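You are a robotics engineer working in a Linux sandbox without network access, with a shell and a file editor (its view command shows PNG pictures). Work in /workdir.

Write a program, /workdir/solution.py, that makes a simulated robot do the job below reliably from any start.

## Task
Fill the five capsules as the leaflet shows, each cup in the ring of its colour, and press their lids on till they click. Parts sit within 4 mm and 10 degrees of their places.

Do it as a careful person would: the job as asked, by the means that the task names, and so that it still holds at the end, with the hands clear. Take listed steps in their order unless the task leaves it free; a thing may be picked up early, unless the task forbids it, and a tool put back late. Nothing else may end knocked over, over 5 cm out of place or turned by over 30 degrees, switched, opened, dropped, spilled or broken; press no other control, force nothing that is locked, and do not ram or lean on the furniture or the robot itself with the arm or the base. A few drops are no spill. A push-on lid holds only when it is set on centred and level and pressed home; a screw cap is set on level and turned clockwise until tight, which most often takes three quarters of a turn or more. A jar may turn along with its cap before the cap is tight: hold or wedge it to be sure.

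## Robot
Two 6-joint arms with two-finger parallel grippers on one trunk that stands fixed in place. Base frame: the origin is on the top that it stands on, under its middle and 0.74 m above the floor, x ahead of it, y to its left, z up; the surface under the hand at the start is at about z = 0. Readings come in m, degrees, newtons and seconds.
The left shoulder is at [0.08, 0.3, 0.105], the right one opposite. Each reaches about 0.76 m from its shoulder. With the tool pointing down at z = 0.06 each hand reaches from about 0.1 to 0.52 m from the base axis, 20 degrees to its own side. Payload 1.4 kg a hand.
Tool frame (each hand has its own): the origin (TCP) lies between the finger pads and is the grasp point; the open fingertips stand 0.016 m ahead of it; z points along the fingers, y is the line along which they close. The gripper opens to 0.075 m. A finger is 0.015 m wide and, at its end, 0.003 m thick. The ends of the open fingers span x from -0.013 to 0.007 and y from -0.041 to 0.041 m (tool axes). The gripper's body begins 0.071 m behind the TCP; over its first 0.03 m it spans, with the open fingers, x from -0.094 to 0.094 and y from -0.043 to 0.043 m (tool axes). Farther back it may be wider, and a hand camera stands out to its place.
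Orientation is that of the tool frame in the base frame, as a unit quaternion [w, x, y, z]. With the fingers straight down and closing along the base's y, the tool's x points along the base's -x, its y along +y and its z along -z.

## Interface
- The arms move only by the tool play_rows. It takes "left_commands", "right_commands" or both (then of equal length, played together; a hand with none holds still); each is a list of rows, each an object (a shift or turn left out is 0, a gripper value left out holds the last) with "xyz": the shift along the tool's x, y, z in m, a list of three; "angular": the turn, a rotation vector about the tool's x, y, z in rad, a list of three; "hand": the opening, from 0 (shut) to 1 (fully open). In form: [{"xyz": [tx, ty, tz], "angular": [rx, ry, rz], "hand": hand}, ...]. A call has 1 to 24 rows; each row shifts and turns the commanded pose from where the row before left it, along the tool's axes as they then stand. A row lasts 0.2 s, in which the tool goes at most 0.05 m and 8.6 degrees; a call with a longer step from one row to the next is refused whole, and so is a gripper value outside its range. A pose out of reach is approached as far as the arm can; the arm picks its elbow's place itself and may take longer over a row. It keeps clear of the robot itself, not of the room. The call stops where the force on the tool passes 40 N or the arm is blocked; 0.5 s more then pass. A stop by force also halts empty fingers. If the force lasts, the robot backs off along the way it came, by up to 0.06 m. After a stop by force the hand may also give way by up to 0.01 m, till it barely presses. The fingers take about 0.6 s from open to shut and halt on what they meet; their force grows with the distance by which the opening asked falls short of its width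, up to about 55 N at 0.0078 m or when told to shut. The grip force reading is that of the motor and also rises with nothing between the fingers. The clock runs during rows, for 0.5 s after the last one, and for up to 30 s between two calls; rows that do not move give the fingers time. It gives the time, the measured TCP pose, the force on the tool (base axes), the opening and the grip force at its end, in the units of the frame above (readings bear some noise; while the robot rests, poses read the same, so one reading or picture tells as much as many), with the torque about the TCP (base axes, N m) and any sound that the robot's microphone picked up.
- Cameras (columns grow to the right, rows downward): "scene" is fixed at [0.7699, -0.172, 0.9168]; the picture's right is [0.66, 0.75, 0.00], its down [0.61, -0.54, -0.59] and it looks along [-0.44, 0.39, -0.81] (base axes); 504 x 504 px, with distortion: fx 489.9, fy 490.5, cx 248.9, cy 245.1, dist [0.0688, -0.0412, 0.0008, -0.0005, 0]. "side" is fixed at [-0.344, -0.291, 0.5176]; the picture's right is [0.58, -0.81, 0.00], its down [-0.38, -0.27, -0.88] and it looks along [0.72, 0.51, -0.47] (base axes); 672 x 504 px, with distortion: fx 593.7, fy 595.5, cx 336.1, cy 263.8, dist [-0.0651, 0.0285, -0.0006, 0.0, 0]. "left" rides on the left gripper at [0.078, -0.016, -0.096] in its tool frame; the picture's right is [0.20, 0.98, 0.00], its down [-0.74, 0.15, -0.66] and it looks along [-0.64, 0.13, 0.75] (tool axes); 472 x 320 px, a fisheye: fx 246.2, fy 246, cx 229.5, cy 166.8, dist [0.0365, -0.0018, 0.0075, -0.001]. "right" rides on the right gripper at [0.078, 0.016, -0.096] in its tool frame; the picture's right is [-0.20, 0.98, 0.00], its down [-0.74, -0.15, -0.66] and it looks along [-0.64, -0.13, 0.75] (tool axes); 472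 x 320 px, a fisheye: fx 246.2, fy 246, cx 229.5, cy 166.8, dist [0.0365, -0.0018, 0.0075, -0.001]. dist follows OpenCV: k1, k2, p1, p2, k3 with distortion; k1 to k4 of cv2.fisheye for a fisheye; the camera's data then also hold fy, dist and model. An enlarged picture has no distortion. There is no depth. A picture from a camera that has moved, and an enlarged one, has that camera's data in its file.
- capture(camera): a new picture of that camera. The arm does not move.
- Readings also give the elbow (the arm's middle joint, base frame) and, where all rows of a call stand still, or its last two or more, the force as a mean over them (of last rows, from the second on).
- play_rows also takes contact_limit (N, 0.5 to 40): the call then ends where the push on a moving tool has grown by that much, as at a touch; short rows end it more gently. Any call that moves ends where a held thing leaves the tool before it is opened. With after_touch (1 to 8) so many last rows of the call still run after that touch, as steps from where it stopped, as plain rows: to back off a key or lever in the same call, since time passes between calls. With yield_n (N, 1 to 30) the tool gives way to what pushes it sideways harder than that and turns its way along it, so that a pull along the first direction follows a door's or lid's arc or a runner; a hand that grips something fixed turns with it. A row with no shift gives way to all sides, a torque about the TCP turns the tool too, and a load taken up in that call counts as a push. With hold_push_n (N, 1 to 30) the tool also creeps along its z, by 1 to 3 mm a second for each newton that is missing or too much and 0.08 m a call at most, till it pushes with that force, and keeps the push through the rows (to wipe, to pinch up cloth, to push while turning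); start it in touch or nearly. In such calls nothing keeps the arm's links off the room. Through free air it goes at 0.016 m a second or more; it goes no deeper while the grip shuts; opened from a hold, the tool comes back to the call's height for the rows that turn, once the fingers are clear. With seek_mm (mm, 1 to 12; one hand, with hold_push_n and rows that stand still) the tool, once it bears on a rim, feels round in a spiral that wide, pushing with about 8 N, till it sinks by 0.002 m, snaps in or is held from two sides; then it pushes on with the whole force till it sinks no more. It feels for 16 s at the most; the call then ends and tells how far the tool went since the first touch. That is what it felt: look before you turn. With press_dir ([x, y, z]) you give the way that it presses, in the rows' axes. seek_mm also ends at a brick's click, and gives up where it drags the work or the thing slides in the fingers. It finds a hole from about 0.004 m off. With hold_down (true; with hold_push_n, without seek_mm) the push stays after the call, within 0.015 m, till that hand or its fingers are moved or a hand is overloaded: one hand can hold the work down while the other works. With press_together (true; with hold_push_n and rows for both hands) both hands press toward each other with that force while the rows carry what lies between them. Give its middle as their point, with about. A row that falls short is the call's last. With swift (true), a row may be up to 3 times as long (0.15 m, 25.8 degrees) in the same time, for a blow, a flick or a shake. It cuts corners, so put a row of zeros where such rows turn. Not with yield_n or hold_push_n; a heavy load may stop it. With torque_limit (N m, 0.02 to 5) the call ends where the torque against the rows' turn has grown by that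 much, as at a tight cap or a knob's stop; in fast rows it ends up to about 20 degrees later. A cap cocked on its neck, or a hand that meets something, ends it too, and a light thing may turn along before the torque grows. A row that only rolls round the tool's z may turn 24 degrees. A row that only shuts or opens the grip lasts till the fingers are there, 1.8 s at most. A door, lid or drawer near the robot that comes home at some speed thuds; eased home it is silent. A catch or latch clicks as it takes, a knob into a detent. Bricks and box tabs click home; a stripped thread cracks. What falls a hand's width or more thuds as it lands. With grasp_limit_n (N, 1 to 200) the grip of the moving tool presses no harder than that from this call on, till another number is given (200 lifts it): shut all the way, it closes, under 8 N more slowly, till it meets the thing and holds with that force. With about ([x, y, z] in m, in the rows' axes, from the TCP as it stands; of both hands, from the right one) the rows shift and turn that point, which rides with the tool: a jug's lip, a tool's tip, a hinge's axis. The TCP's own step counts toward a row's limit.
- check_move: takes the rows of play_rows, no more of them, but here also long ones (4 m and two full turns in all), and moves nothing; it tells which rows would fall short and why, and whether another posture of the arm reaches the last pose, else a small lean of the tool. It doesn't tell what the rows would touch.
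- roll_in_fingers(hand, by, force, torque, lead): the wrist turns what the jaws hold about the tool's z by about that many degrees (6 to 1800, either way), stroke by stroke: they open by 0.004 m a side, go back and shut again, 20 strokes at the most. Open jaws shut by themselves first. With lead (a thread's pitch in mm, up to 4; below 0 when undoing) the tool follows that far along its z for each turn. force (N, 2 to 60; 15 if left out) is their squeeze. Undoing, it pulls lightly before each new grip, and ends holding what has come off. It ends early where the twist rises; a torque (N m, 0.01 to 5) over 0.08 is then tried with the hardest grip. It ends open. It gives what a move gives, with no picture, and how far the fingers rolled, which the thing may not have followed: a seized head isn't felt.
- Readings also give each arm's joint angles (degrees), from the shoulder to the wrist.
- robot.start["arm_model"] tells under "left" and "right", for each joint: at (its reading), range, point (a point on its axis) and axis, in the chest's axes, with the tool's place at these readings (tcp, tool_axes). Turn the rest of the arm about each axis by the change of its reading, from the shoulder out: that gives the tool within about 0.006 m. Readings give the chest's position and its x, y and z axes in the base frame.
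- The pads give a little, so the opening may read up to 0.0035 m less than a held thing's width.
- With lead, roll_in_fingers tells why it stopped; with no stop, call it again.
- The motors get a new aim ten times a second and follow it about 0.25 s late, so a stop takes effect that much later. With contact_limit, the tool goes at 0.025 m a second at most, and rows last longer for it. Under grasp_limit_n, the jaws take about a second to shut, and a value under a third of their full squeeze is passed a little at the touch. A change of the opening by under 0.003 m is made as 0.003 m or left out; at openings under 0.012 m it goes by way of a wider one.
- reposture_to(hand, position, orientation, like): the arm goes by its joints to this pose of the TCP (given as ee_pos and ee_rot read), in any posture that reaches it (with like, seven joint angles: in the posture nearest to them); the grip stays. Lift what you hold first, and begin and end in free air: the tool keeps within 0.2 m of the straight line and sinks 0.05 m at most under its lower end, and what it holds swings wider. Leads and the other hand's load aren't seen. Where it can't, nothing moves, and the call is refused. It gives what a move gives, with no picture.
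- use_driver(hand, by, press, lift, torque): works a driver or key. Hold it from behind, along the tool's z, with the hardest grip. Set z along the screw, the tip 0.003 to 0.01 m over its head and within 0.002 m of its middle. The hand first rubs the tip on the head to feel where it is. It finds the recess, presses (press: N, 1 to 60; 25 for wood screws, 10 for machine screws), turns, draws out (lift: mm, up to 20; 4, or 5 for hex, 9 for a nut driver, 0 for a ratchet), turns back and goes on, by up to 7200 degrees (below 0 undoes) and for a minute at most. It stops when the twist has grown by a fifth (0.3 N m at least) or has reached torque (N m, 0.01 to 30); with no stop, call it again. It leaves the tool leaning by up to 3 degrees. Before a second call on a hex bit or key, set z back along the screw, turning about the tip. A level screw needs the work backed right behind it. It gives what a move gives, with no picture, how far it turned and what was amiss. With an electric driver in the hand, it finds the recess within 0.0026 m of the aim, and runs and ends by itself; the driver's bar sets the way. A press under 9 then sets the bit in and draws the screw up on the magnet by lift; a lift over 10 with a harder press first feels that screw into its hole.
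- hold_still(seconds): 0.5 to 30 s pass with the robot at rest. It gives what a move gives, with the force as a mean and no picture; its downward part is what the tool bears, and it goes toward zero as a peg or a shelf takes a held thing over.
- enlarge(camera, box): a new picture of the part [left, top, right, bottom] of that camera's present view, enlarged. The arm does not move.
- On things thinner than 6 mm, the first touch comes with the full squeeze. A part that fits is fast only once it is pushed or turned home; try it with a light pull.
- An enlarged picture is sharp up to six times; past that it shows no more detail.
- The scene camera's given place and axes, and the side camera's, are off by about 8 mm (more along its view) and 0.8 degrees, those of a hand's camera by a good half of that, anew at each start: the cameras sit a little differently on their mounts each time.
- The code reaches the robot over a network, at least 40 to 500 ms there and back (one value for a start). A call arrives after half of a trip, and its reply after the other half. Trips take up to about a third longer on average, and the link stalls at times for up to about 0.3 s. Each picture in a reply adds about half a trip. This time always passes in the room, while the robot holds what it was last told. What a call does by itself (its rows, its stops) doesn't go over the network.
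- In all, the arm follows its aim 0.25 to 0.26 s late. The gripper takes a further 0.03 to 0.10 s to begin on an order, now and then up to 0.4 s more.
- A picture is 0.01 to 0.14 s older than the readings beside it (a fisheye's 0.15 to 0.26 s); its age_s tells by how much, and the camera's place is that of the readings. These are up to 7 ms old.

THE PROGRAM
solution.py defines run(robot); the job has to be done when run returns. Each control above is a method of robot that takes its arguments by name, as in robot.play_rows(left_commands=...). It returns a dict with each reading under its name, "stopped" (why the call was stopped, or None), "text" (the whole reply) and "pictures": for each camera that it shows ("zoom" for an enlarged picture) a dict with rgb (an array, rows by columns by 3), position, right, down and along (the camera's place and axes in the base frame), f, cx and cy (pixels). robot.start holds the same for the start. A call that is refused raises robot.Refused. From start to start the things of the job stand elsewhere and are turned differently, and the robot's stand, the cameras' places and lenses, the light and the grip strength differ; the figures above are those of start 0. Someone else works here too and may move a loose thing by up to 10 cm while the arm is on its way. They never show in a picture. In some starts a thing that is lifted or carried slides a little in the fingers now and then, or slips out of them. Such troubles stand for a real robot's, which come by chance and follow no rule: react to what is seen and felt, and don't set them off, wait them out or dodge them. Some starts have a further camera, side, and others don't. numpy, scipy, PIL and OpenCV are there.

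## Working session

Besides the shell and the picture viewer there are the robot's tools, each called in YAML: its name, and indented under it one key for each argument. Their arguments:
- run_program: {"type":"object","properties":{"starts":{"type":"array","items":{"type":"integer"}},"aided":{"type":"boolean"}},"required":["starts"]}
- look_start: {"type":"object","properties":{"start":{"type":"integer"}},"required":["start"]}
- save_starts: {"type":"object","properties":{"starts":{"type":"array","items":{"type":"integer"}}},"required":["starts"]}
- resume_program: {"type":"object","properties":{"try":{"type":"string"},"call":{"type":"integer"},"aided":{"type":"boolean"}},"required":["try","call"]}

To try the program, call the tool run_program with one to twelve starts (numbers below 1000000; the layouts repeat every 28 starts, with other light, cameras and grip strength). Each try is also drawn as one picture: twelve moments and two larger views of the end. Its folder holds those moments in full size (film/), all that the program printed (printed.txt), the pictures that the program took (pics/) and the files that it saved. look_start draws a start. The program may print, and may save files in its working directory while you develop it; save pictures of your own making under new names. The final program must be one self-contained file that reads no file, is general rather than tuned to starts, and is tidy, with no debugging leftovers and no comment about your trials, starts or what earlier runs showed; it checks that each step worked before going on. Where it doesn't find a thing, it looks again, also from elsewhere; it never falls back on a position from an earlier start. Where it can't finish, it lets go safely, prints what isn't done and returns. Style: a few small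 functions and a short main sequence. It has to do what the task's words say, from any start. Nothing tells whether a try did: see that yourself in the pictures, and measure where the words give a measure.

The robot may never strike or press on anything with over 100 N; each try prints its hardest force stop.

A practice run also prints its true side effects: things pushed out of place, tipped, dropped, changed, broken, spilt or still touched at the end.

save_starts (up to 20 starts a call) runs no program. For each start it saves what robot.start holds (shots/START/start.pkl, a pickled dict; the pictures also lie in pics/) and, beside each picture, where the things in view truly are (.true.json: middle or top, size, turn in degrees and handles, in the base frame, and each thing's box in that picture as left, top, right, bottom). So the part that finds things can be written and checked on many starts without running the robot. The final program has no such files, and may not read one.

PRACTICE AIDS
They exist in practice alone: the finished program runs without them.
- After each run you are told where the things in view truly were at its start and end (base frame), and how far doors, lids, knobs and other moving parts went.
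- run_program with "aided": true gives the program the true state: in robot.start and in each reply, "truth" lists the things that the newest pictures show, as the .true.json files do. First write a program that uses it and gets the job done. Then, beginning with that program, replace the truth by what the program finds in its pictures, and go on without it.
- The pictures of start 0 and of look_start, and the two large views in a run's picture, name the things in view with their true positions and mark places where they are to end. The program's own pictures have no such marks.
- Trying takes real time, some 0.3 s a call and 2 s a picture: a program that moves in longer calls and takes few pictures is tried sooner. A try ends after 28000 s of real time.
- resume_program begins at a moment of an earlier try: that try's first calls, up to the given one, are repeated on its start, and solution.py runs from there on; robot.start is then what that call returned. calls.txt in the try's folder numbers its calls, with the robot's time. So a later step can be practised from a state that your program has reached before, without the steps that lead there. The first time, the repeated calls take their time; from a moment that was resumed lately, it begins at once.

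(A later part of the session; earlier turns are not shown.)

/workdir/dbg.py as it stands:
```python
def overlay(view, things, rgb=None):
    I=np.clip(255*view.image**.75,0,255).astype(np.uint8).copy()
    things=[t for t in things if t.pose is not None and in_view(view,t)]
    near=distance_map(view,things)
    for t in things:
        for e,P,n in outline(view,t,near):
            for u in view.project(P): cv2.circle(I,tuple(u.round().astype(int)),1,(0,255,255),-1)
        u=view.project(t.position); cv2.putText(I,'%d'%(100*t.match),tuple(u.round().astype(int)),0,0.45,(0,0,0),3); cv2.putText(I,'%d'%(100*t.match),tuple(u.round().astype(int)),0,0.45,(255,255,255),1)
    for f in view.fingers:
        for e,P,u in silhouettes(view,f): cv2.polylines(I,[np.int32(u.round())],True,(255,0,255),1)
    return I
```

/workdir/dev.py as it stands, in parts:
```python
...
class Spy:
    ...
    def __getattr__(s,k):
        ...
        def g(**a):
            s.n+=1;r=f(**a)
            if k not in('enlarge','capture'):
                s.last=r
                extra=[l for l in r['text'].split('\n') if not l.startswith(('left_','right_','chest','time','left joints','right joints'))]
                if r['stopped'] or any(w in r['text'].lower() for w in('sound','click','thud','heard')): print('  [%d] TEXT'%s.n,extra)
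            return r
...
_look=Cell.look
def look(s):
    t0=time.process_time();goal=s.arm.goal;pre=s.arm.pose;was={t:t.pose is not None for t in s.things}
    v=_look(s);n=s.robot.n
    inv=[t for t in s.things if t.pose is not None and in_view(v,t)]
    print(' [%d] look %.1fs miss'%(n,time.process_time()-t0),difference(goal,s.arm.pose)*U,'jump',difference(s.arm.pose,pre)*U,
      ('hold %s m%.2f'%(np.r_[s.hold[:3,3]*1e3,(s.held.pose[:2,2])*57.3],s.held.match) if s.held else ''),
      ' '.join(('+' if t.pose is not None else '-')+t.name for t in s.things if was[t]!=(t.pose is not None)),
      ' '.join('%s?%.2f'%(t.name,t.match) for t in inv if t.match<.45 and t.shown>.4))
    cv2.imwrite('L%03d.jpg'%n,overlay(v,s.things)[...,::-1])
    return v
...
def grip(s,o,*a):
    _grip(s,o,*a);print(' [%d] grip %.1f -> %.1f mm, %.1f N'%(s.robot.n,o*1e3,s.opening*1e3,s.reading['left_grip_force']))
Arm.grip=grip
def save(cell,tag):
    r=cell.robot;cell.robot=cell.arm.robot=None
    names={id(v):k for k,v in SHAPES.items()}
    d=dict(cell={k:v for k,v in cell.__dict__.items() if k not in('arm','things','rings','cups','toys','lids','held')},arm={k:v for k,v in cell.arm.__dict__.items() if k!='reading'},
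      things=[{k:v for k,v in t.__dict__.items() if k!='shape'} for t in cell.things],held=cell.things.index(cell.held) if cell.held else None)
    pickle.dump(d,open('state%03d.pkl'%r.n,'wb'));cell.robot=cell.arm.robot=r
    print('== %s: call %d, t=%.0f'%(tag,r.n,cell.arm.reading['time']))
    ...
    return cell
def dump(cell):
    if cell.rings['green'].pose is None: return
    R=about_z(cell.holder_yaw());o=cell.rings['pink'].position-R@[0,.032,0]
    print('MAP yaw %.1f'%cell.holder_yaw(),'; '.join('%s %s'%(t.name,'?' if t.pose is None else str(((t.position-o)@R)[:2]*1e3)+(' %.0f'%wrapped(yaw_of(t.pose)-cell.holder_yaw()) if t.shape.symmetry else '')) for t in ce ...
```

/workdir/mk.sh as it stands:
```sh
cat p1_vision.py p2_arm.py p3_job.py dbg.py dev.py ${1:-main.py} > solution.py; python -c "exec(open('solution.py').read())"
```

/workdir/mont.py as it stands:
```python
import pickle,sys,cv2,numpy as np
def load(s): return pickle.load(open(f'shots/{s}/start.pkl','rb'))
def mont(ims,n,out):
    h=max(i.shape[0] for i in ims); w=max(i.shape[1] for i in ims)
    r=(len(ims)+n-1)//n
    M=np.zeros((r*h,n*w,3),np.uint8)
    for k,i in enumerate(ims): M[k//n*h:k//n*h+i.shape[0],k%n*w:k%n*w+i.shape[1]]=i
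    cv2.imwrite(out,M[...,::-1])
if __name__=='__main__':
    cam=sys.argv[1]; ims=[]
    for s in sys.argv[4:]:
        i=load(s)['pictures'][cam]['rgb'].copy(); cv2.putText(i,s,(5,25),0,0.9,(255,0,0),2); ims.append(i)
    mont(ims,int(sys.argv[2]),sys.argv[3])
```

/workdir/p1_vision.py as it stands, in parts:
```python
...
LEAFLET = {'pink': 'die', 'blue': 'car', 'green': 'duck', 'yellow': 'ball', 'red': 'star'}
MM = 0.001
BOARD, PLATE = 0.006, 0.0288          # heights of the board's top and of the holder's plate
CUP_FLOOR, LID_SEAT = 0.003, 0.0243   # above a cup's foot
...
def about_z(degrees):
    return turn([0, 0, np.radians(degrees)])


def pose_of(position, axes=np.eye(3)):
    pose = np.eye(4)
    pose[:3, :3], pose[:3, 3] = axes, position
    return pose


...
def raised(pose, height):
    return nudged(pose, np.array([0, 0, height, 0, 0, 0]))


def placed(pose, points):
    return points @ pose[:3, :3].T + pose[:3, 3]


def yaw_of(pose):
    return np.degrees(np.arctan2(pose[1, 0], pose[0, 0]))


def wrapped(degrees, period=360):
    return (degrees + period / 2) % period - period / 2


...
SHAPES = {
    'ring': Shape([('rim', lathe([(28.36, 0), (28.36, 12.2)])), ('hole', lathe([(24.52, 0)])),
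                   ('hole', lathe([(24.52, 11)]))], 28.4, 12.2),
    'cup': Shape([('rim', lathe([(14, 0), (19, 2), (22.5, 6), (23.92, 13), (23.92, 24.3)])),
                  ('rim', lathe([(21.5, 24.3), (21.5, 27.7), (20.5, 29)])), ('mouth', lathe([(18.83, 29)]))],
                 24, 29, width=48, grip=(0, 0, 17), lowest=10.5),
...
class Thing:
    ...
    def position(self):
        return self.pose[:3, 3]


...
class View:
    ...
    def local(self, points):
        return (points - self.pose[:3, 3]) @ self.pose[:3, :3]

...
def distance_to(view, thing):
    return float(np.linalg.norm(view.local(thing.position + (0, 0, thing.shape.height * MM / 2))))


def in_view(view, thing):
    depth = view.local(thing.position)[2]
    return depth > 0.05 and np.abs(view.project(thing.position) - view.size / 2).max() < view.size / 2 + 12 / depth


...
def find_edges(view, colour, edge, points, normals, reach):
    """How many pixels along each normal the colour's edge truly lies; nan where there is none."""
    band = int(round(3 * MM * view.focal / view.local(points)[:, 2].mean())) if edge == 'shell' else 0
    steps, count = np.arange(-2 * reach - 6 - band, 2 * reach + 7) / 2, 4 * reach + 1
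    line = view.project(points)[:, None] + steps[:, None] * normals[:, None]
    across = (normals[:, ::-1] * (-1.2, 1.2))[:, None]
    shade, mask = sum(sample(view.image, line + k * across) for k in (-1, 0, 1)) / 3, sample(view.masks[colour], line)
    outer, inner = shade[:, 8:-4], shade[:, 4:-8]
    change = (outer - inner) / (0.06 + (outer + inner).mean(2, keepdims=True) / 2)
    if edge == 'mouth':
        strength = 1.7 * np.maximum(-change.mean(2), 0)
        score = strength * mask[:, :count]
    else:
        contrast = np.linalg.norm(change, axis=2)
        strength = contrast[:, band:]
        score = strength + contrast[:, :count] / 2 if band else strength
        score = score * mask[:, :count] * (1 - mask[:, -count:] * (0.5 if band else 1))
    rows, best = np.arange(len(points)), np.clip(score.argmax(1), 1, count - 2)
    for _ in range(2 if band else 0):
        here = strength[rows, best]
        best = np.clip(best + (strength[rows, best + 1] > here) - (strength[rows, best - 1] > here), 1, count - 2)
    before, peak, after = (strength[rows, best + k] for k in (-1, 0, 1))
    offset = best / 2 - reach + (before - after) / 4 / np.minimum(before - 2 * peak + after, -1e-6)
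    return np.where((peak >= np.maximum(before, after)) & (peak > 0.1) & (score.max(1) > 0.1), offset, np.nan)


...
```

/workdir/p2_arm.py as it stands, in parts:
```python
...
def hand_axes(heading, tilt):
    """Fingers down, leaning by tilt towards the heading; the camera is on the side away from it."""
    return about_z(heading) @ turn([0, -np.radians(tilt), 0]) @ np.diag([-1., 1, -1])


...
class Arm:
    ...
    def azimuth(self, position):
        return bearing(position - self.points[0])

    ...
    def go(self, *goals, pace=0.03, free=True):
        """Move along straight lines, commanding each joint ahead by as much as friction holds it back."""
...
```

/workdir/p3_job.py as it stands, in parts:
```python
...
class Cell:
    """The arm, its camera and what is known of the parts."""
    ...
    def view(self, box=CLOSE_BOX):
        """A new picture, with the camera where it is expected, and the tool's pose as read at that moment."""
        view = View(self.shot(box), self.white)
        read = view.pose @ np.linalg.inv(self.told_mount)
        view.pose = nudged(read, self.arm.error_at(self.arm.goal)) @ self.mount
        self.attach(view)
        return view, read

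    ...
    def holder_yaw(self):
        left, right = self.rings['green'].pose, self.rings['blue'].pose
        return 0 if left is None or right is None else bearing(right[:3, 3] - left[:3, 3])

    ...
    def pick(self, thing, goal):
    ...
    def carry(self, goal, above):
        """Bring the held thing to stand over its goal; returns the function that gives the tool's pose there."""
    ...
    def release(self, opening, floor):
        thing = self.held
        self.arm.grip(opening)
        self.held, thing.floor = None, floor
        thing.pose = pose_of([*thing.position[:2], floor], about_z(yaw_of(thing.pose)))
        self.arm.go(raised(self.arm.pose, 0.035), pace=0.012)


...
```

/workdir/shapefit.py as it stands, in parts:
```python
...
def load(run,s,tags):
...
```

run_program:
  starts: [1]

```text
start 1: the program ran to its end; ended at 325 s after 209 calls; force stops 0; side effects: none; picture: runs/009_start1/film.png
truly, at the start (base frame, m): capsule holder middle [0.368, 0.141, 0.024], turned -135.0 degrees; green capsule cup middle [0.54, 0.367, 0.021], turned -135.0 degrees; toy duck middle [0.549, 0.269, 0.017], turned -135.0 degrees; pink capsule cup middle [0.637, 0.357, 0.021], turned -135.0 degrees; toy die middle [0.284, 0.004, 0.015], turned -135.0 degrees; blue capsule cup middle [0.583, 0.411, 0.021], turned -135.0 degrees; toy car middle [0.506, 0.226, 0.014], turned -135.0 degrees; red capsule cup middle [0.452, 0.279, 0.021], turned -135.0 degrees; star eraser middle [0.241, -0.041, 0.014], turned -135.0 degrees; yellow capsule cup middle [0.496, 0.323, 0.021], turned -135.0 degrees; bouncy ball middle [0.593, 0.313, 0.017], turned -135.0 degrees; clear capsule lid middle [0.152, -0.128, 0.019], turned -135.0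 degrees; clear capsule lid middle [0.23, 0.057, 0.019], turned -135.0 degrees; clear capsule lid middle [0.186, 0.013, 0.019], turned -135.0 degrees; clear capsule lid middle [0.142, -0.03, 0.019], turned -135.0 degrees; clear capsule lid middle [0.098, -0.074, 0.019], turned -135.0 degrees
truly, at the end (base frame, m): capsule holder middle [0.368, 0.141, 0.024], turned -135.0 degrees; green capsule cup middle [0.438, 0.166, 0.043], turned -155.0 degrees; toy duck middle [0.549, 0.269, 0.017], turned -135.0 degrees; pink capsule cup middle [0.389, 0.119, 0.043], turned -150.0 degrees; toy die middle [0.284, 0.004, 0.015], turned -135.0 degrees; blue capsule cup middle [0.342, 0.07, 0.043], turned 179.0 degrees; toy car middle [0.506, 0.226, 0.014], turned -135.0 degrees; red capsule cup middle [0.368, 0.187, 0.044], turned -154.0 degrees; star eraser middle [0.241, -0.041, 0.014], turned -135.0 degrees; yellow capsule cup middle [0.323, 0.14, 0.043], turned -167.0 degrees; bouncy ball middle [0.593, 0.313, 0.017], turned -135.0 degrees; clear capsule lid middle [0.152, -0.128, 0.019], turned -135.0 degrees; clear capsule lid middle [0.23, 0.057, 0.019], turned -135.0 degrees; clear capsule lid middle [0.186, 0.013, 0.019], turned -135.0 degrees; clear capsule lid middle [0.142, -0.03, 0.019], turned -135.0 degrees; clear capsule lid middle [0.098, -0.074, 0.019], turned -135.0 degrees
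.3 -0.4 -0.1] jump [-0.7  0.2 -0.   0.1 -0.1  0.1]   
 [171] look 0.3s miss [-3.  -4.8 -4.   0.3  0.9 -0.7] jump [ 2.   2.9  0.7 -0.3 -0.5  0.4] hold [ 3.2 -0.1 29.6 -0.1  0.7] m0.53  
 [175] look 0.3s miss [ 0.   2.  -0.6 -0.1 -0.1  0.1] jump [-0.5 -1.8 -0.1  0.1  0.3 -0.2] hold [ 3.2  0.4 29.8  0.2 -0.1] m0.56  
 [177] look 0.3s miss [ 0.5  1.  -0.5 -0.2 -0.1  0.2] jump [-0.1 -0.2  0.   0.2  0.1  0. ] hold [ 3.   0.5 29.9  0.1 -0.3] m0.54  
 [179] look 0.2s miss [ 0.1 -1.4  0.9 -0.4 -0.1  0.3] jump [ 0.1  0.4 -0.1 -0.2 -0.1 -0. ] hold [ 2.8  0.1 30.   0.2  0.2] m0.59  
 [180] grip 56.0 -> 55.8 mm, 0.1 N
 [182] look 0.3s miss [ 1.   1.  -0.1  0.8  0.1  0.1] jump [ 0.1  0.   0.1  0.2 -0.1  0.1]   
== yellow cup: call 182, t=284
 [183] grip 59.0 -> 58.9 mm, 0.1 N
 [185] look 0.2s miss [-2.7 -2.3 -6.7 -1.3 -0.6  0.4] jump [ 1.9 -0.5  3.7  0.7  0.9 -0.5]   
 [188] look 0.1s miss [ 1.2 -0.1  0.1  0.8  1.1  0.4] jump [-2.3  1.1  0.6 -0.6 -1.  -0.3]   
 [191] look 0.1s miss [-0.  -1.1 -0.3  0.7 -0.7  0.1] jump [ 0.4  1.5 -0.3 -0.6  0.7  0.2]   car?0.31 duck?0.39
 [192] grip 0.0 -> 44.5 mm, 10.8 N
 [193] look 0.1s miss [ 3.   1.1  0.2 -0.9 -0.8 -0.4] jump [-2.  -1.2  1.5  0.8  0.8  0.4]   
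 [195] look 0.3s miss [-1.5 -1.4  3.6 -0.4 -0.  -0.6] jump [ 1.2  1.3 -1.   0.2 -0.3  0.4] hold [ 1.2  0.8 33.5  0.7 -0.2] m0.37  pink ring?0.34 red cup?0.37
 [199] look 0.2s miss [ 0.4 -0.2  0.6 -0.4  0.2  0.1] jump [-0.1  0.2  0.1  0.4 -0.3  0.1] hold [ 1.9  0.5 34.3  0.6  0.1] m0.41  yellow ring?0.40 red cup?0.41
 [202] look 0.3s miss [ 1.1 -0.   0.7  0.2 -0.3  0.2] jump [-0.8 -0.5 -0.2 -0.3  0.1 -0.2] hold [ 1.8  0.3 34.4  0.4  0.5] m0.45  yellow ring?0.37 red cup?0.45
 [206] look 0.2s miss [-0.7 -0.3 -0.  -0.   0.2 -0.1] jump [ 0.9 -0.4 -0.  -0.2 -0.   0.1] hold [ 1.8  0.3 34.4  3.5  0.7] m0.38  yellow ring?0.41 red cup?0.38
 [207] grip 56.0 -> 56.3 mm, 0.0 N
 [209] look 0.4s miss [ 2.5  0.   0.3  0.2 -0.   0.4] jump [-0.9  0.4 -0.3 -0.2 -0.1 -0.3]  -red cup pink ring?0.30 green ring?0.42 red ring?0.30
== red cup: call 209, t=325
MAP yaw -136.7 pink ring [ 0. 32.]; blue ring [68.1 31.9]; green ring [-68.4  31.9]; yellow ring [ 34.6 -30.2]; red ring [-33.6 -30.6]; pink cup [ 1.  31.7]; blue cup [68.6 32. ]; green cup [-67.8  33.2]; yellow cup [ 33.2 -30.9]; red cup ?; lid [342.6  38.9]; lid [342.8 -37. ]; lid [280.8 -37.2]; lid [219.  -37.4]; lid [157.3 -37.4]; die [157.2  40.6] 90; car [-159.2   38.4] 3; duck [-221.4   37.2] 5; ball [-283.5   36.7]; star [218.8  38.8] 144
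```

```bash
cd /workdir; head -c 7500 runs/009_start1/printed.txt; cat > sheet.py <<'EOF'
import sys,glob,cv2
from mont import mont
run=sys.argv[1];fs=sorted(glob.glob(f'runs/{run}/L*.jpg'))
a=sys.argv[2:]
if len(a)==1 and '-' in a[0]:
    lo,hi=map(int,a[0].split('-'));fs=[f for f in fs if lo<=int(f.split('/L')[-1][:-4])<=hi]
else: fs=[f'runs/{run}/L{int(x):03d}.jpg' for x in a]
ims=[]
for f in fs[:12]:
    I=cv2.imread(f)[...,::-1].copy();cv2.putText(I,f.split('/L')[-1][:-4],(5,465),0,0.8,(255,255,0),2);ims.append(I)
mont(ims,min(len(ims),3 if len(ims)<=9 else 4),'v/a.png')
EOF
python sheet.py 009_start1 185 191 193 195 199 206 209 179 182
```

```text
 [10] look 0.5s miss [ 1.5 -2.   2.1  3.  -0.3 -0. ] jump [ 0.   2.5 -1.9 -2.9 -0.3  0. ]  +lid +lid +lid +lid +star 
 [12] look 0.7s miss [-4.2  2.2  2.2  0.5  0.9  0. ] jump [ 3.9 -2.5  1.4 -0.7 -1.2 -0.2]  +blue ring +lid +die 
 [14] look 1.4s miss [-5.4 -3.7 -0.2 -0.1  1.  -0.9] jump [ 6.3  3.4 -0.4 -0.1 -1.2  0.2]  +pink ring +green ring +yellow ring +red ring 
 [16] look 1.0s miss [ 0.3 -2.8  0.1 -0.4  0.6 -1.1] jump [ 2.4  0.4  0.8  0.4 -0.5  0.1]  +yellow cup +red cup +car 
 [18] look 0.4s miss [-1.7  0.4 -2.  -0.6  0.5 -0.1] jump [ 2.2  1.6  0.7  0.3 -0.5 -0.3]  +green cup +ball 
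 [20] look 0.4s miss [ -7.3  -0.2 -13.3  -0.8   2.9  -0.2] jump [ 1.9 -1.2  2.7  0.5 -0.9 -0.4]  +pink cup +blue cup +duck 
MAP yaw -136.3 pink ring [-0. 32.]; blue ring [67.9 32. ]; green ring [-68.5  32. ]; yellow ring [ 34.1 -30. ]; red ring [-33.8 -30. ]; pink cup [-345.8   40.4]; blue cup [-345.9  -36.4]; green cup [-282.7  -36.9]; yellow cup [-220.2  -37.4]; red cup [-157.5  -37.5]; lid [342.8  37.2]; lid [342.5 -38.6]; lid [280.5 -38.4]; lid [218.7 -38.2]; lid [156.6 -38. ]; die [156.9  38.3] 89; car [-157.8   38.8] 0; duck [-219.9   38.3] -4; ball [-282.3   39. ]; star [219.  38.] 144
== survey: call 20, t=31
 [21] grip 59.0 -> 59.0 mm, 0.1 N
 [23] look 0.1s miss [-1.1  0.1 -9.2  0.9  0.7 -0.4] jump [ 2.3  1.4  7.5 -0.9 -0.9  0. ]   
 [28] look 0.1s miss [-1.1 -0.7  3.4 -0.2 -1.1  0.2] jump [ 2.6 -0.2 -1.6  0.4  0.9 -0.3]   
 [33] look 0.1s miss [ 0.4 -0.7  5.   0.3 -0.7  0.2] jump [ 0.1 -0.6 -0.6 -0.2  0.2 -0.3]   
 [36] look 0.1s miss [-0.1 -2.9 -2.3 -0.1  0.2 -0.4] jump [ 1.4  3.2  1.9  0.2 -0.3  0.4]   
 [41] look 0.1s miss [ 1.2 -0.3  1.6  0.2 -0.4 -0.3] jump [-1.  -0.7  0.  -0.2  0.2  0.4]   
 [43] look 0.1s miss [-0.4 -0.8  1.  -0.   0.1  0.5] jump [ 0.1  0.6 -0.1 -0.2 -0.1 -0.2]   
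 [45] look 0.1s miss [-1.3 -0.3  0.8 -0.1  0.2 -0.1] jump [ 1.   0.1 -0.2 -0.1  0.  -0.1]   
 [46] grip 0.0 -> 44.8 mm, 10.5 N
 [47] look 0.1s miss [ 1.9  0.8  0.2 -0.   0.  -0.1] jump [-0.5 -0.   0.2  0.1 -0.1 -0. ]   
 [49] look 0.2s miss [ -0.3  -0.  -15.1   1.1   0.4   0.6] jump [-1.   0.7  9.2 -0.3  0.6 -0.8] hold [10.4  1.1 29.4 -0.3  1.5] m0.54  
 [54] look 0.2s miss [-0.3  0.1  1.  -0.1 -0.1 -0.1] jump [ 1.1 -0.6  0.6 -0.  -0.   0. ] hold [10.2  0.  29.5  0.2  0.2] m0.63  car?0.35
 [59] look 0.2s miss [ 0.4  0.7  0.2  0.2  0.2 -0.1] jump [-0.5 -0.7 -0.1 -0.1  0.   0. ] hold [10.1  0.3 29.5 -0.2  0.2] m0.67  green ring?0.45 car?0.39
 [64] look 0.2s miss [-1.7  1.6 -1.4  0.2  0.4 -0.1] jump [-0.  -1.2 -0.  -0.  -0.1 -0.1] hold [10.1  0.4 29.6 -0.3  0.2] m0.64  green ring?0.27
 [65] grip 56.0 -> 55.8 mm, 0.1 N
 [67] look 0.2s miss [ 2.6 -2.3  4.5 -0.5 -0.6 -0.3] jump [-0.1  0.4 -0.2  0.1  0.   0.3]   
== pink cup: call 67, t=106
 [68] grip 59.0 -> 58.9 mm, 0.1 N
 [70] look 0.1s miss [ -9.3   3.2 -18.1  -0.5   2.8   0.5] jump [ 2.3  0.2  3.3  0.1 -0.7 -0.1]   
 [74] look 0.1s miss [-2.1 -1.2 -0.1  0.2  0.5 -0.1] jump [ 1.6  0.9 -0.5 -0.2 -0.4  0.2]   
 [79] look 0.1s miss [ 1.  -0.6  2.1  0.3 -0.2 -0. ] jump [ 0.8 -0.9 -0.5 -0.3 -0.1 -0.2]   
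 [84] look 0.1s miss [ 2.2 -2.2  1.6  0.1 -0.3 -0.5] jump [-0.9  2.   0.4  0.1 -0.1  0.5]   
 [89] look 0.1s miss [ 0.3 -0.9  0.1  0.  -0.1 -0.1] jump [-0.4 -0.2 -0.1 -0.   0.1 -0.1]   
 [90] grip 0.0 -> 45.0 mm, 9.4 N
 [91] look 0.1s miss [-0.7  0.8 -0.2 -0.2  0.4 -0.2] jump [-0.4 -0.5  0.3  0.1 -0.2  0.1]   
 [93] look 0.2s miss [-1.9 -0.8 -0.2 -0.1  0.1 -0.2] jump [ 0.6  0.4  0.4  0.  -0.1  0.2] hold [ 9.1  0.2 31.8  0.5  0.6] m0.44  blue cup?0.44
 [98] look 0.2s miss [ 0.1 -1.   1.1  0.1  0.1  0.3] jump [ 0.9  1.3 -0.6 -0.4 -0.2 -0. ] hold [ 9.   0.7 31.8 -0.8 -0.1] m0.60  
 [101] look 0.2s miss [-0.8  1.  -0.7 -0.4  0.4 -0. ] jump [-0.1 -0.9  0.3  0.4 -0.1 -0. ] hold [ 8.8  0.7 31.9 -0.4 -0.3] m0.60  
 [102] grip 56.0 -> 56.0 mm, 0.1 N
 [104] look 0.2s miss [ 3.3 -2.5  4.1  0.  -0.4  0.3] jump [-0.4  0.6  0.3 -0.4 -0.2 -0.1]   
== blue cup: call 104, t=166
 [105] grip 59.0 -> 59.0 mm, 0.0 N
 [107] look 0.1s miss [-11.2   2.  -14.4   0.3   1.7   0.8] jump [ 3.3  0.3  3.6 -0.7  0.8 -0.2]   
 [110] look 0.1s miss [ 1.4  2.6  2.5 -0.7  0.4 -0.1] jump [-2.  -2.1 -2.1  0.4 -0.4  0.1]   
 [115] look 0.1s miss [ 3.4 -1.3  0.9 -0.1 -0.4 -0. ] jump [-1.   4.1 -0.6  0.3  0.1  0.3]   
 [118] look 0.1s miss [ 1.7  0.3  1.1  0.3 -0.1 -0.2] jump [-2.6 -0.6 -0.7 -0.1  0.1  0.2]   
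 [123] look 0.1s miss [-3.2  0.6  1.6 -0.   0.1  0.2] jump [ 3.4 -2.2  1.3  0.1 -0.1 -0.2]   
 [128] look 0.1s miss [ 1.3 -0.   3.8  0.3 -0.4 -0. ] jump [-0.   1.7 -0.4 -0.4  0.1  0.3]   
 [133] look 0.1s miss [ 1.7 -0.9  2.7 -0.2 -0.4  0.2] jump [-1.   0.6 -0.2  0.1 -0.  -0.1]   
 [134] grip 0.0 -> 44.3 mm, 10.2 N
 [135] look 0.1s miss [ 0.9  0.5 -0.3 -0.2  0.1 -0. ] jump [-0.4 -0.4  0.3  0.1 -0.   0.2]   
 [137] look 0.3s miss [-2.2  0.4 -1.6  0.7  0.3 -0.5] jump [ 1.  -0.3 -0.9 -0.1  0.1  0.4] hold [ 1.9  0.2 31.2  0.4  1.3] m0.31  pink ring?0.33 green cup?0.31
 [142] look 0.2s miss [-0.7  1.6 -0.6 -0.1 -0.2  0.1] jump [ 0.3 -0.6  0.5  0.3  0.1 -0.1] hold [ 2.6  0.5 31.9  0.7  0. ] m0.46  pink ring?0.35
 [147] look 0.2s miss [-0.8  1.1 -1.4  0.3  0.1  0.2] jump [ 0.1 -0.3  0.3 -0.3 -0.  -0.2] hold [ 2.4  0.  32.1 -0.4  1.5] m0.42  pink ring?0.40 green cup?0.42
 [148] grip 56.0 -> 56.2 mm, 0.2 N
 [150] look 0.2s miss [ 0.8  0.3  0.  -0.1  0.3 -0.1] jump [-0.9 -0.1 -0.   0.1 -0.2  0.2]   pink ring?0.35 ball?0.37
== green cup: call 150, t=237
 [151] grip 59.0 -> 59.2 mm, 0.0 N
 [153] look 0.1s miss [ 0.8  0.7  0.4 -0.   0.1 -0.2] jump [ 0.6 -0.4 -0.3 -0.3 -0.   0.3]   
 [155] look 0.1s miss [-3.1 -0.8 -1.  -0.4  0.2 -0.3] jump [ 3.2 -0.5  1.9  0.2  0.1  0.1]   
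 [157] look 0.1s miss [-1.   0.2  0.9  0.  -0.2  0.1] jump [-0.4  0.4 -0.5  0.   0.2 -0.2]   
 [162] look 0.1s miss [-3.9  0.4 -3.4  0.1  1.4  0.2] jump [-1.5 -0.6  0.5  0.  -0.3 -0.2]   
 [167] look 0.1s miss [-0.5  0.6  0.6  0.1  0.6 -0. ] jump [ 0.9  0.1  0.9  0.2 -0.6  0.1]   
 [168] grip 0.0 -> 44.8 mm, 10.9 N
 [169] look 0.1s miss [ 1.7 -0.4  4.  -0.3 -0.4 -0.1] jump [-0.7  0.2 -0.   0.1 -0.1  0.1]   
 [171] look 0.3s miss [-3.  -4.8 -4.   0.3  0.9 -0.7] jump [ 2.   2.9  0.7 -0.3 -0.5  0.4] hold [ 3.2 -0.1 29.6 -0.1  0.7] m0.53  
 [175] look 0.3s miss [ 0.   2.  -0.6 -0.1 -0.1  0.1] jump [-0.5 -1.8 -0.1  0.1  0.3 -0.2] hold [ 3.2  0.4 29.8  0.2 -0.1] m0.56  
 [177] look 0.3s miss [ 0.5  1.  -0.5 -0.2 -0.1  0.2] jump [-0.1 -0.2  0.   0.2  0.1  0. ] hold [ 3.   0.5 29.9  0.1 -0.3] m0.54  
 [179] look 0.2s miss [ 0.1 -1.4  0.9 -0.4 -0.1  0.3] jump [ 0.1  0.4 -0.1 -0.2 -0.1 -0. ] hold [ 2.8  0.1 30.   0.2  0.2] m0.59  
 [180] grip 56.0 -> 55.8 mm, 0.1 N
 [182] look 0.3s miss [ 1.   1.  -0.1  0.8  0.1  0.1] jump [ 0.1  0.   0.1  0.2 -0.1  0.1]   
== yellow cup: call 182, t=284
 [183] grip 59.0 -> 58.9 mm, 0.1 N
 [185] look 0.2s miss [-2.7 -2.3 -6.7 -1.3 -0.6  0.4] jump [ 1.9 -0.5  3.7  0.7  0.9 -0.5]   
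 [188] look 0.1s miss [ 1.2 -0.1  0.1  0.8  1.1  0.4] jump [-2.3  1.1  0.6 -0.6 -1.  -0.3]   
 [191] look 0.1s miss [-0.  -1.1 -0.3  0.7 -0.7  0.1] jump [ 0.4  1.5 -0.3 -0.6  0.7  0.2]   car?0.31 duck?0.39
 [192] grip 0.0 -> 44.5 mm, 10.8 N
 [193] look 0.1s miss [ 3.   1.1  0.2 -0.9 -0.8 -0.4] jump [-2.  -1.2  1.5  0.8  0.8  0.4]   
 [195] look 0.3s miss [-1.5 -1.4  3.6 -0.4 -0.  -0.6] jump [ 1.2  1.3 -1.   0.2 -0.3  0.4] hold [ 1.2  0.8 33.5  0.7 -0.2] m0.37  pink ring?0.34 red cup?0.37
 [199] look 0.2s miss [ 0.4 -0.2  0.6 -0.4  0.2  0.1] jump [-0.1  0.2  0.1  0.4 -0.3  0.1] hold [ 1.9  0.5 34.3  0.6  0.1] m0.41  
```

View /workdir/v/a.png

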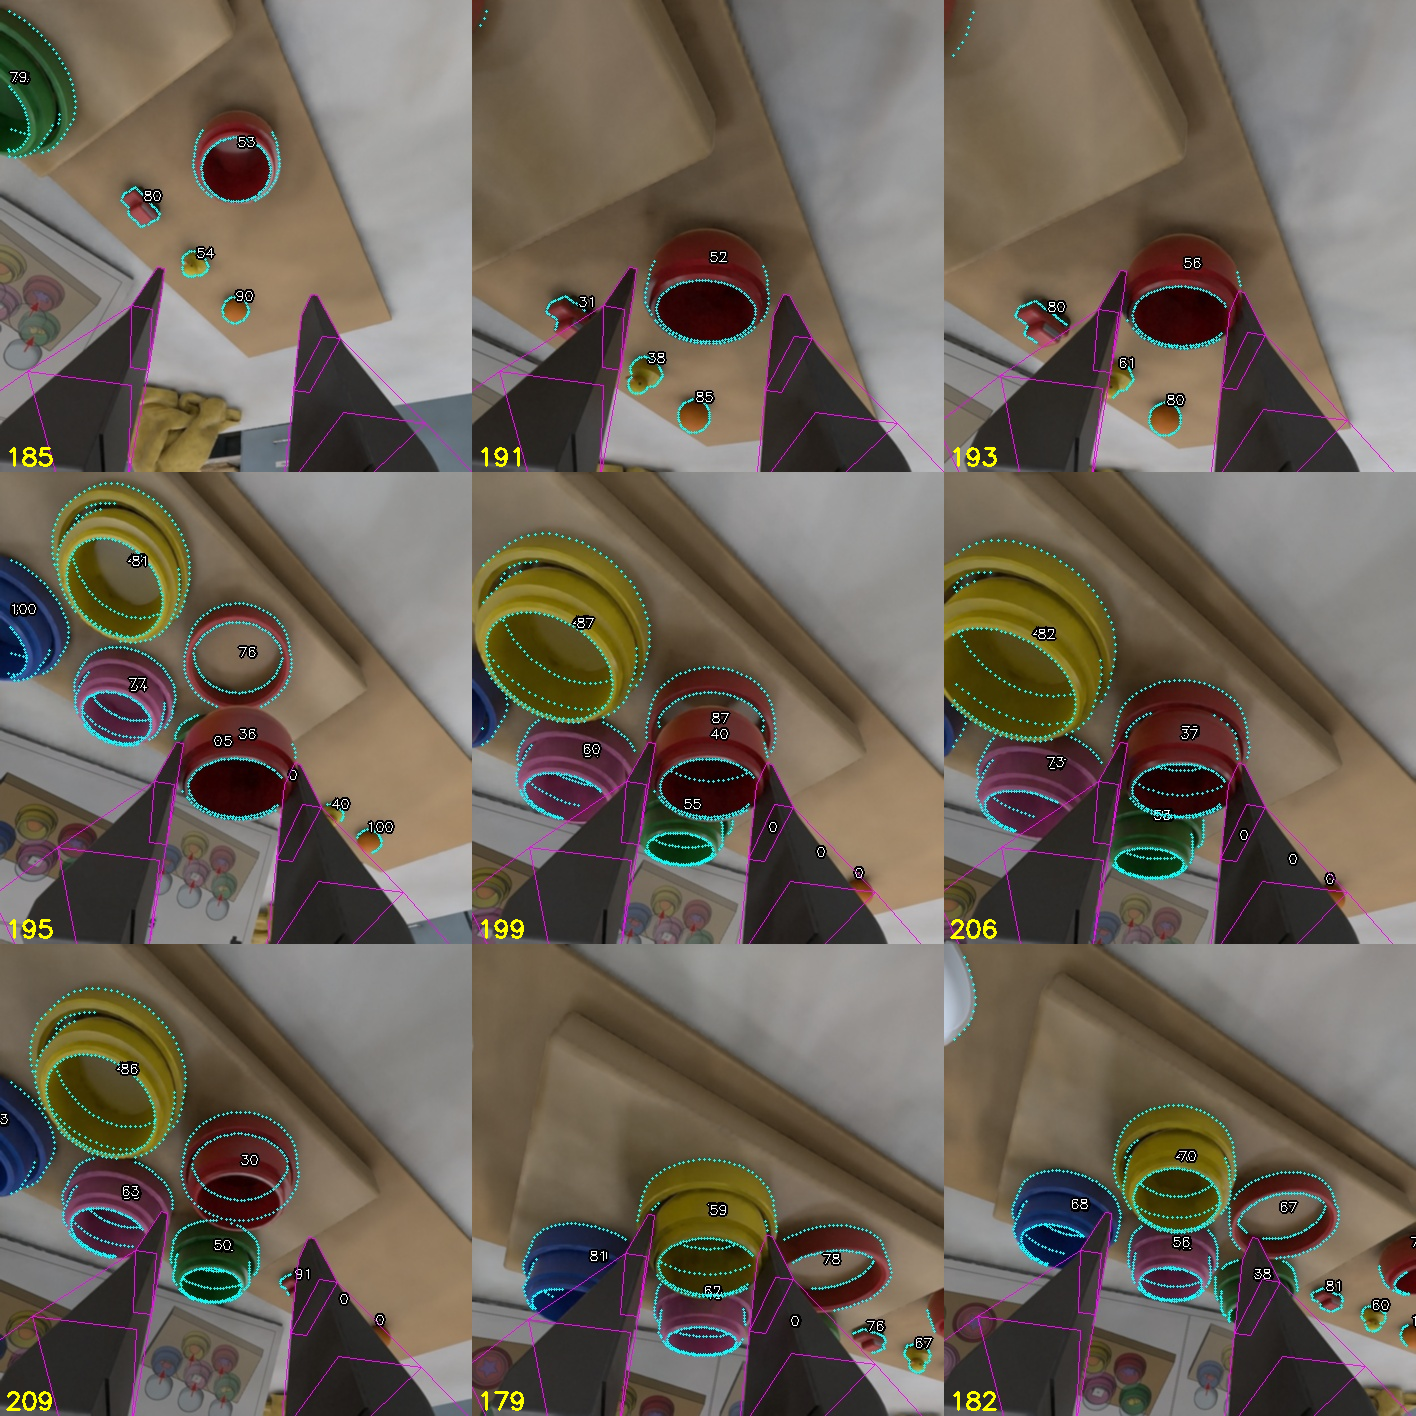

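```bash
cd /workdir; python - <<'EOF'
s=open('p1_vision.py').read()
s=s.replace("""    return float(np.linalg.norm(view.local(thing.position + (0, 0, thing.shape.height * MM / 2))))
""","""    middle = thing.position + (0, 0, thing.shape.height * MM / 2)
    return float(np.linalg.norm(view.local(middle))) + (0.03 if thing.shape is SHAPES['ring'] else 0)
""")
s=s.replace("""        score = strength * mask[:, :count]
    else:""","""        score = strength * np.maximum(mask[:, :count], mask[:, -count:])
    else:""")
open('p1_vision.py','w').write(s)
s=open('dev.py').read()
s=s.replace("""    v=_look(s);n=s.robot.n
""","""    st=state(s);v=_look(s);n=s.robot.n
    pickle.dump((st,{k:x for k,x in s.arm.reading.items() if k!='pictures'},s.robot.zoom),open('look%03d.pkl'%n,'wb'))
""")
s=s.replace("""            if k not in('enlarge','capture'):
""","""            if k=='enlarge': s.zoom=r['pictures']['zoom']
            if k not in('enlarge','capture'):
""")
a=s.index('def save(');b=s.index('def dump(')
s=s[:a]+'''def state(cell):
    return pickle.dumps(dict(cell={k:v for k,v in cell.__dict__.items() if k not in('robot','arm','things','rings','cups','toys','lids','held')},arm={k:v for k,v in cell.arm.__dict__.items() if k not in('reading','robot')},
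      things=[{k:v for k,v in t.__dict__.items() if k!='shape'} for t in cell.things],held=cell.things.index(cell.held) if cell.held else None))
def save(cell,tag):
    open('state%03d.pkl'%cell.robot.n,'wb').write(state(cell))
    print('== %s: call %d, t=%.0f'%(tag,cell.robot.n,cell.arm.reading['time']))
def build(st):
    d=pickle.loads(st)
    class R: start=pickle.load(open('/workdir/shots/1/start.pkl','rb'))
    cell=Cell(R);cell.__dict__.update(d['cell']);cell.arm.__dict__.update(d['arm'])
    for t,e in zip(cell.things,d['things']): t.__dict__.update(e)
    cell.held=None if d['held'] is None else cell.things[d['held']]
    return cell
def restore(robot,run,n):
    cell=build(open('/workdir/runs/%s/state%03d.pkl'%(run,n),'rb').read())
    cell.robot=cell.arm.robot=Spy(robot);cell.robot.n=n
    cell.arm.reading=cell.robot.hold_still(seconds=0.5)
    return cell
'''+s[b:]
open('dev.py','w').write(s)
EOF
cat > main.py <<'EOF'
def set_toy(cell,colour):
    toy,cup=cell.toys[colour],cell.cups[colour]
    def goal():
        yaw=yaw_of(toy.pose)
        if toy.shape.symmetry: yaw+=wrapped(cell.holder_yaw()-yaw,toy.shape.symmetry)
        return pose_of(cup.position+(0,0,CUP_FLOOR),about_z(yaw))
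    cell.pick(toy,goal())
    tool=cell.carry(goal,0.029)
    for h in (0.018,0.013,0.009,0.005):
        cell.arm.go(tool(h),pace=0.005,free=False);cell.look()
        tip=placed(cell.arm.pose,np.array([.0008,0,.016]))
        print('   ask',h,'toy above floor',(toy.position-goal()[:3,3])*1e3,'tip below mouth %.1f'%((cup.position[2]+.029-tip[2])*1e3),'F',cell.arm.reading['left_contact_force'])
        if toy.position[2]-goal()[2,3]>h+0.003: break
    cell.arm.go(raised(cell.arm.pose,0.002),pace=0.005,free=False)
    cell.release((toy.shape.width+2.5)*MM,PLATE+CUP_FLOOR)
    cell.arm.grip(0.06)
    cell.arm.go(pose_of(cup.position+about_z(cell.arm.azimuth(cup.position))@[0.03,0,0.10],hand_axes(cell.arm.azimuth(cup.position),0)))
    cell.look()
def run(robot):
    cell=restore(robot,'009_start1',209)
    cell.look()
    for c in LEAFLET:
        set_toy(cell,c);save(cell,c+' toy')
    dump(cell)
EOF
sh mk.sh
```

```text
(no output)
```

resume_program:
  try: "009_start1"
  call: 209

```text
start 1: the program crashed; ended at 344 s after 12 calls; force stops 0; side effects: none; picture: runs/010_start1/film.png
truly, at the start (base frame, m): capsule holder middle [0.368, 0.141, 0.024], turned -135.0 degrees; green capsule cup middle [0.54, 0.367, 0.021], turned -135.0 degrees; toy duck middle [0.549, 0.269, 0.017], turned -135.0 degrees; pink capsule cup middle [0.637, 0.357, 0.021], turned -135.0 degrees; toy die middle [0.284, 0.004, 0.015], turned -135.0 degrees; blue capsule cup middle [0.583, 0.411, 0.021], turned -135.0 degrees; toy car middle [0.506, 0.226, 0.014], turned -135.0 degrees; red capsule cup middle [0.452, 0.279, 0.021], turned -135.0 degrees; star eraser middle [0.241, -0.041, 0.014], turned -135.0 degrees; yellow capsule cup middle [0.496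, 0.323, 0.021], turned -135.0 degrees; bouncy ball middle [0.593, 0.313, 0.017], turned -135.0 degrees; clear capsule lid middle [0.152, -0.128, 0.019], turned -135.0 degrees; clear capsule lid middle [0.23, 0.057, 0.019], turned -135.0 degrees; clear capsule lid middle [0.186, 0.013, 0.019], turned -135.0 degrees; clear capsule lid middle [0.142, -0.03, 0.019], turned -135.0 degrees; clear capsule lid middle [0.098, -0.074, 0.019], turned -135.0 degrees
truly, at the end (base frame, m): capsule holder middle [0.368, 0.141, 0.024], turned -135.0 degrees; green capsule cup middle [0.438, 0.166, 0.043], turned -155.0 degrees; toy duck middle [0.549, 0.269, 0.017], turned -135.0 degrees; pink capsule cup middle [0.389, 0.119, 0.043], turned -150.0 degrees; toy die middle [0.284, 0.004, 0.015], turned -135.0 degrees; blue capsule cup middle [0.342, 0.07, 0.043], turned 179.0 degrees; toy car middle [0.506, 0.226, 0.014], turned -135.0 degrees; red capsule cup middle [0.368, 0.187, 0.044], turned -154.0 degrees; star eraser middle [0.241, -0.041, 0.014], turned -135.0 degrees; yellow capsule cup middle [0.323, 0.14, 0.043], turned -167.0 degrees; bouncy ball middle [0.593, 0.313, 0.017], turned -135.0 degrees; clear capsule lid middle [0.152, -0.128, 0.019], turned -135.0 degrees; clear capsule lid middle [0.23, 0.057, 0.019], turned -135.0 degrees; clear capsule lid middle [0.186, 0.013, 0.019], turned -135.0 degrees; clear capsule lid middle [0.142, -0.03, 0.019], turned -135.0 degrees; clear capsule lid middle [0.098, -0.074, 0.019], turned -135.0 degrees
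 [211] look 0.3s miss [ 0.4  0.2  0.1 -0.2 -0.2 -0. ] jump [ 0.6 -0.3 -0.1  0.2  0.3  0. ]   red ring?0.32
 [212] grip 29.0 -> 29.3 mm, 0.1 N
 [214] look 0.2s miss [ 2.3 -0.1 -1.8  0.1  0.5  0.1] jump [-0.5  0.1 -0.1  0.1 -0.4  0.2]   
 [217] look 0.2s miss [ 1.5  1.4  0.6 -0.5 -0.4  0.2] jump [-0.9 -0.4 -0.6  0.5  0.2 -0. ]   
 [221] look 0.4s miss [-0.7  0.1  0.1  0.1 -0.1 -0.1] jump [ 0.4 -0.1  0.   0.1  0.   0. ]  -die 
Traceback (most recent call last):
  File "solution.py", line 911, in run
    set_toy(cell,c);save(cell,c+' toy')
    ~~~~~~~^^^^^^^^
  File "solution.py", line 895, in set_toy
    cell.pick(toy,goal())
    ~~~~~~~~~^^^^^^^^^^^^
  File "solution.py", line 777, in pick
    self.steer(lambda: thing.pose @ grasp, 1.2 * MM)
    ~~~~~~~~~~^^^^^^^^^^^^^^^^^^^^^^^^^^^^^^^^^^^^^^
  File "solution.py", line 764, in steer
    if distance(target(), self.arm.pose) < 1.3 * tolerance:
                ~~~~~~^^
  File "solution.py", line 777, in <lambda>
    self.steer(lambda: thing.pose @ grasp, 1.2 * MM)
                       ~~~~~~~~~~~^~~~~~~
ValueError: matmul: Input operand 0 does not have enough dimensions (has 0, gufunc core with signature (n?,k),(k,m?)->(n?,m?) requires 1)
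```

```bash
cd /workdir; python sheet.py 010_start1 211-221; cat > replay.py <<'EOF'
import sys,glob
exec(''.join(open(f).read() for f in('p1_vision.py','p2_arm.py','p3_job.py','dbg.py','dev.py')))
from mont import mont
def load(run,n):
    st,rd,shot=pickle.load(open(f'/workdir/runs/{run}/look{n:03d}.pkl','rb'))
    cell=build(st);cell.arm.reading=rd;cell.shot=lambda box:shot
    return cell
def relook(run,n):
    cell=load(run,n);return cell,_look(cell)
if __name__=='__main__':
    ims=[]
    for a in sys.argv[1:]:
        run,n=a.split(':');cell,v=relook(run,int(n));ims.append(overlay(v,cell.things))
        print(a,[(t.name,round(float(t.match),2),round(float(t.shown),2)) for t in cell.things if t.pose is not None and in_view(v,t)])
    mont(ims,min(3,len(ims)),'v/a.png')
EOF
```

```text
(no output)
```

View /workdir/v/a.png

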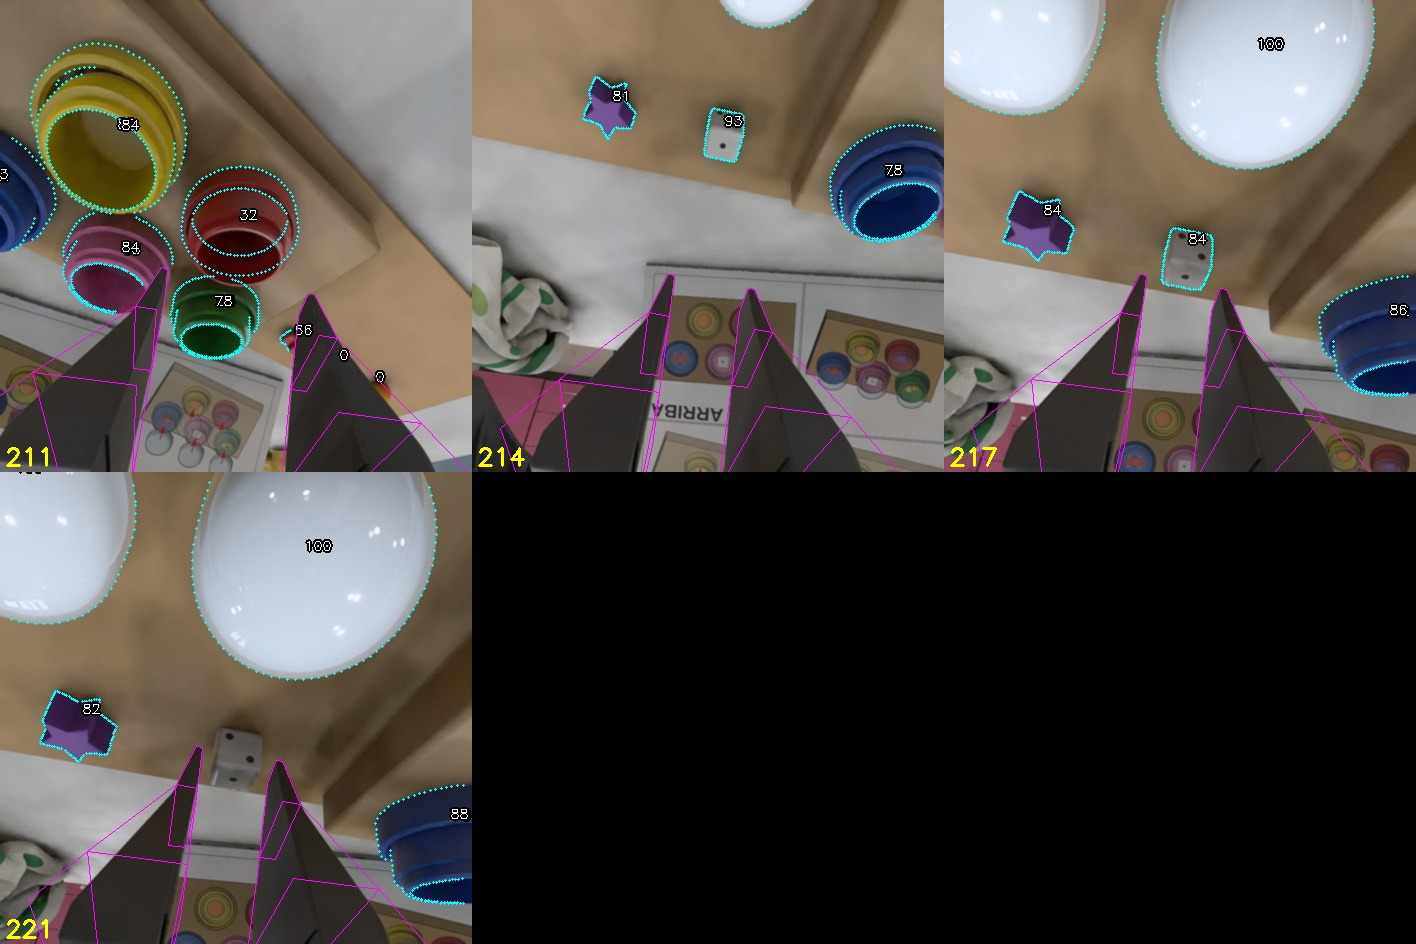

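```bash
cd /workdir; cat > t7.py <<'EOF'
from replay import *
ims=[]
for run,n,box,col in (('010_start1',221,(180,230,300,350),'white'),('010_start1',211,(170,160,310,300),'red')):
    c=load(run,n);v,_=c.view()
    x0,y0,x1,y1=box;cr=lambda I:cv2.resize(np.ascontiguousarray(I[y0:y1,x0:x1]),(420,420),interpolation=cv2.INTER_NEAREST)
    h,s,val=cv2.split(cv2.cvtColor(v.image,cv2.COLOR_RGB2HSV))
    g=lambda m:np.repeat(np.uint8(np.clip(m,0,1)*255)[...,None],3,2)
    gx,gy=cv2.Sobel(v.image,-1,1,0)/4,cv2.Sobel(v.image,-1,0,1)/4
    G=np.sqrt((gx**2+gy**2).sum(2))/(0.06+v.image.mean(2))
    ims+=[cr(np.uint8(np.clip(v.image*1.6,0,1)*255)),cr(g(v.masks[col])),cr(g(s)),cr(g(G*3))]
mont(ims,4,'v/a.png')
EOF
python t7.py
```

```text
(no output)
```

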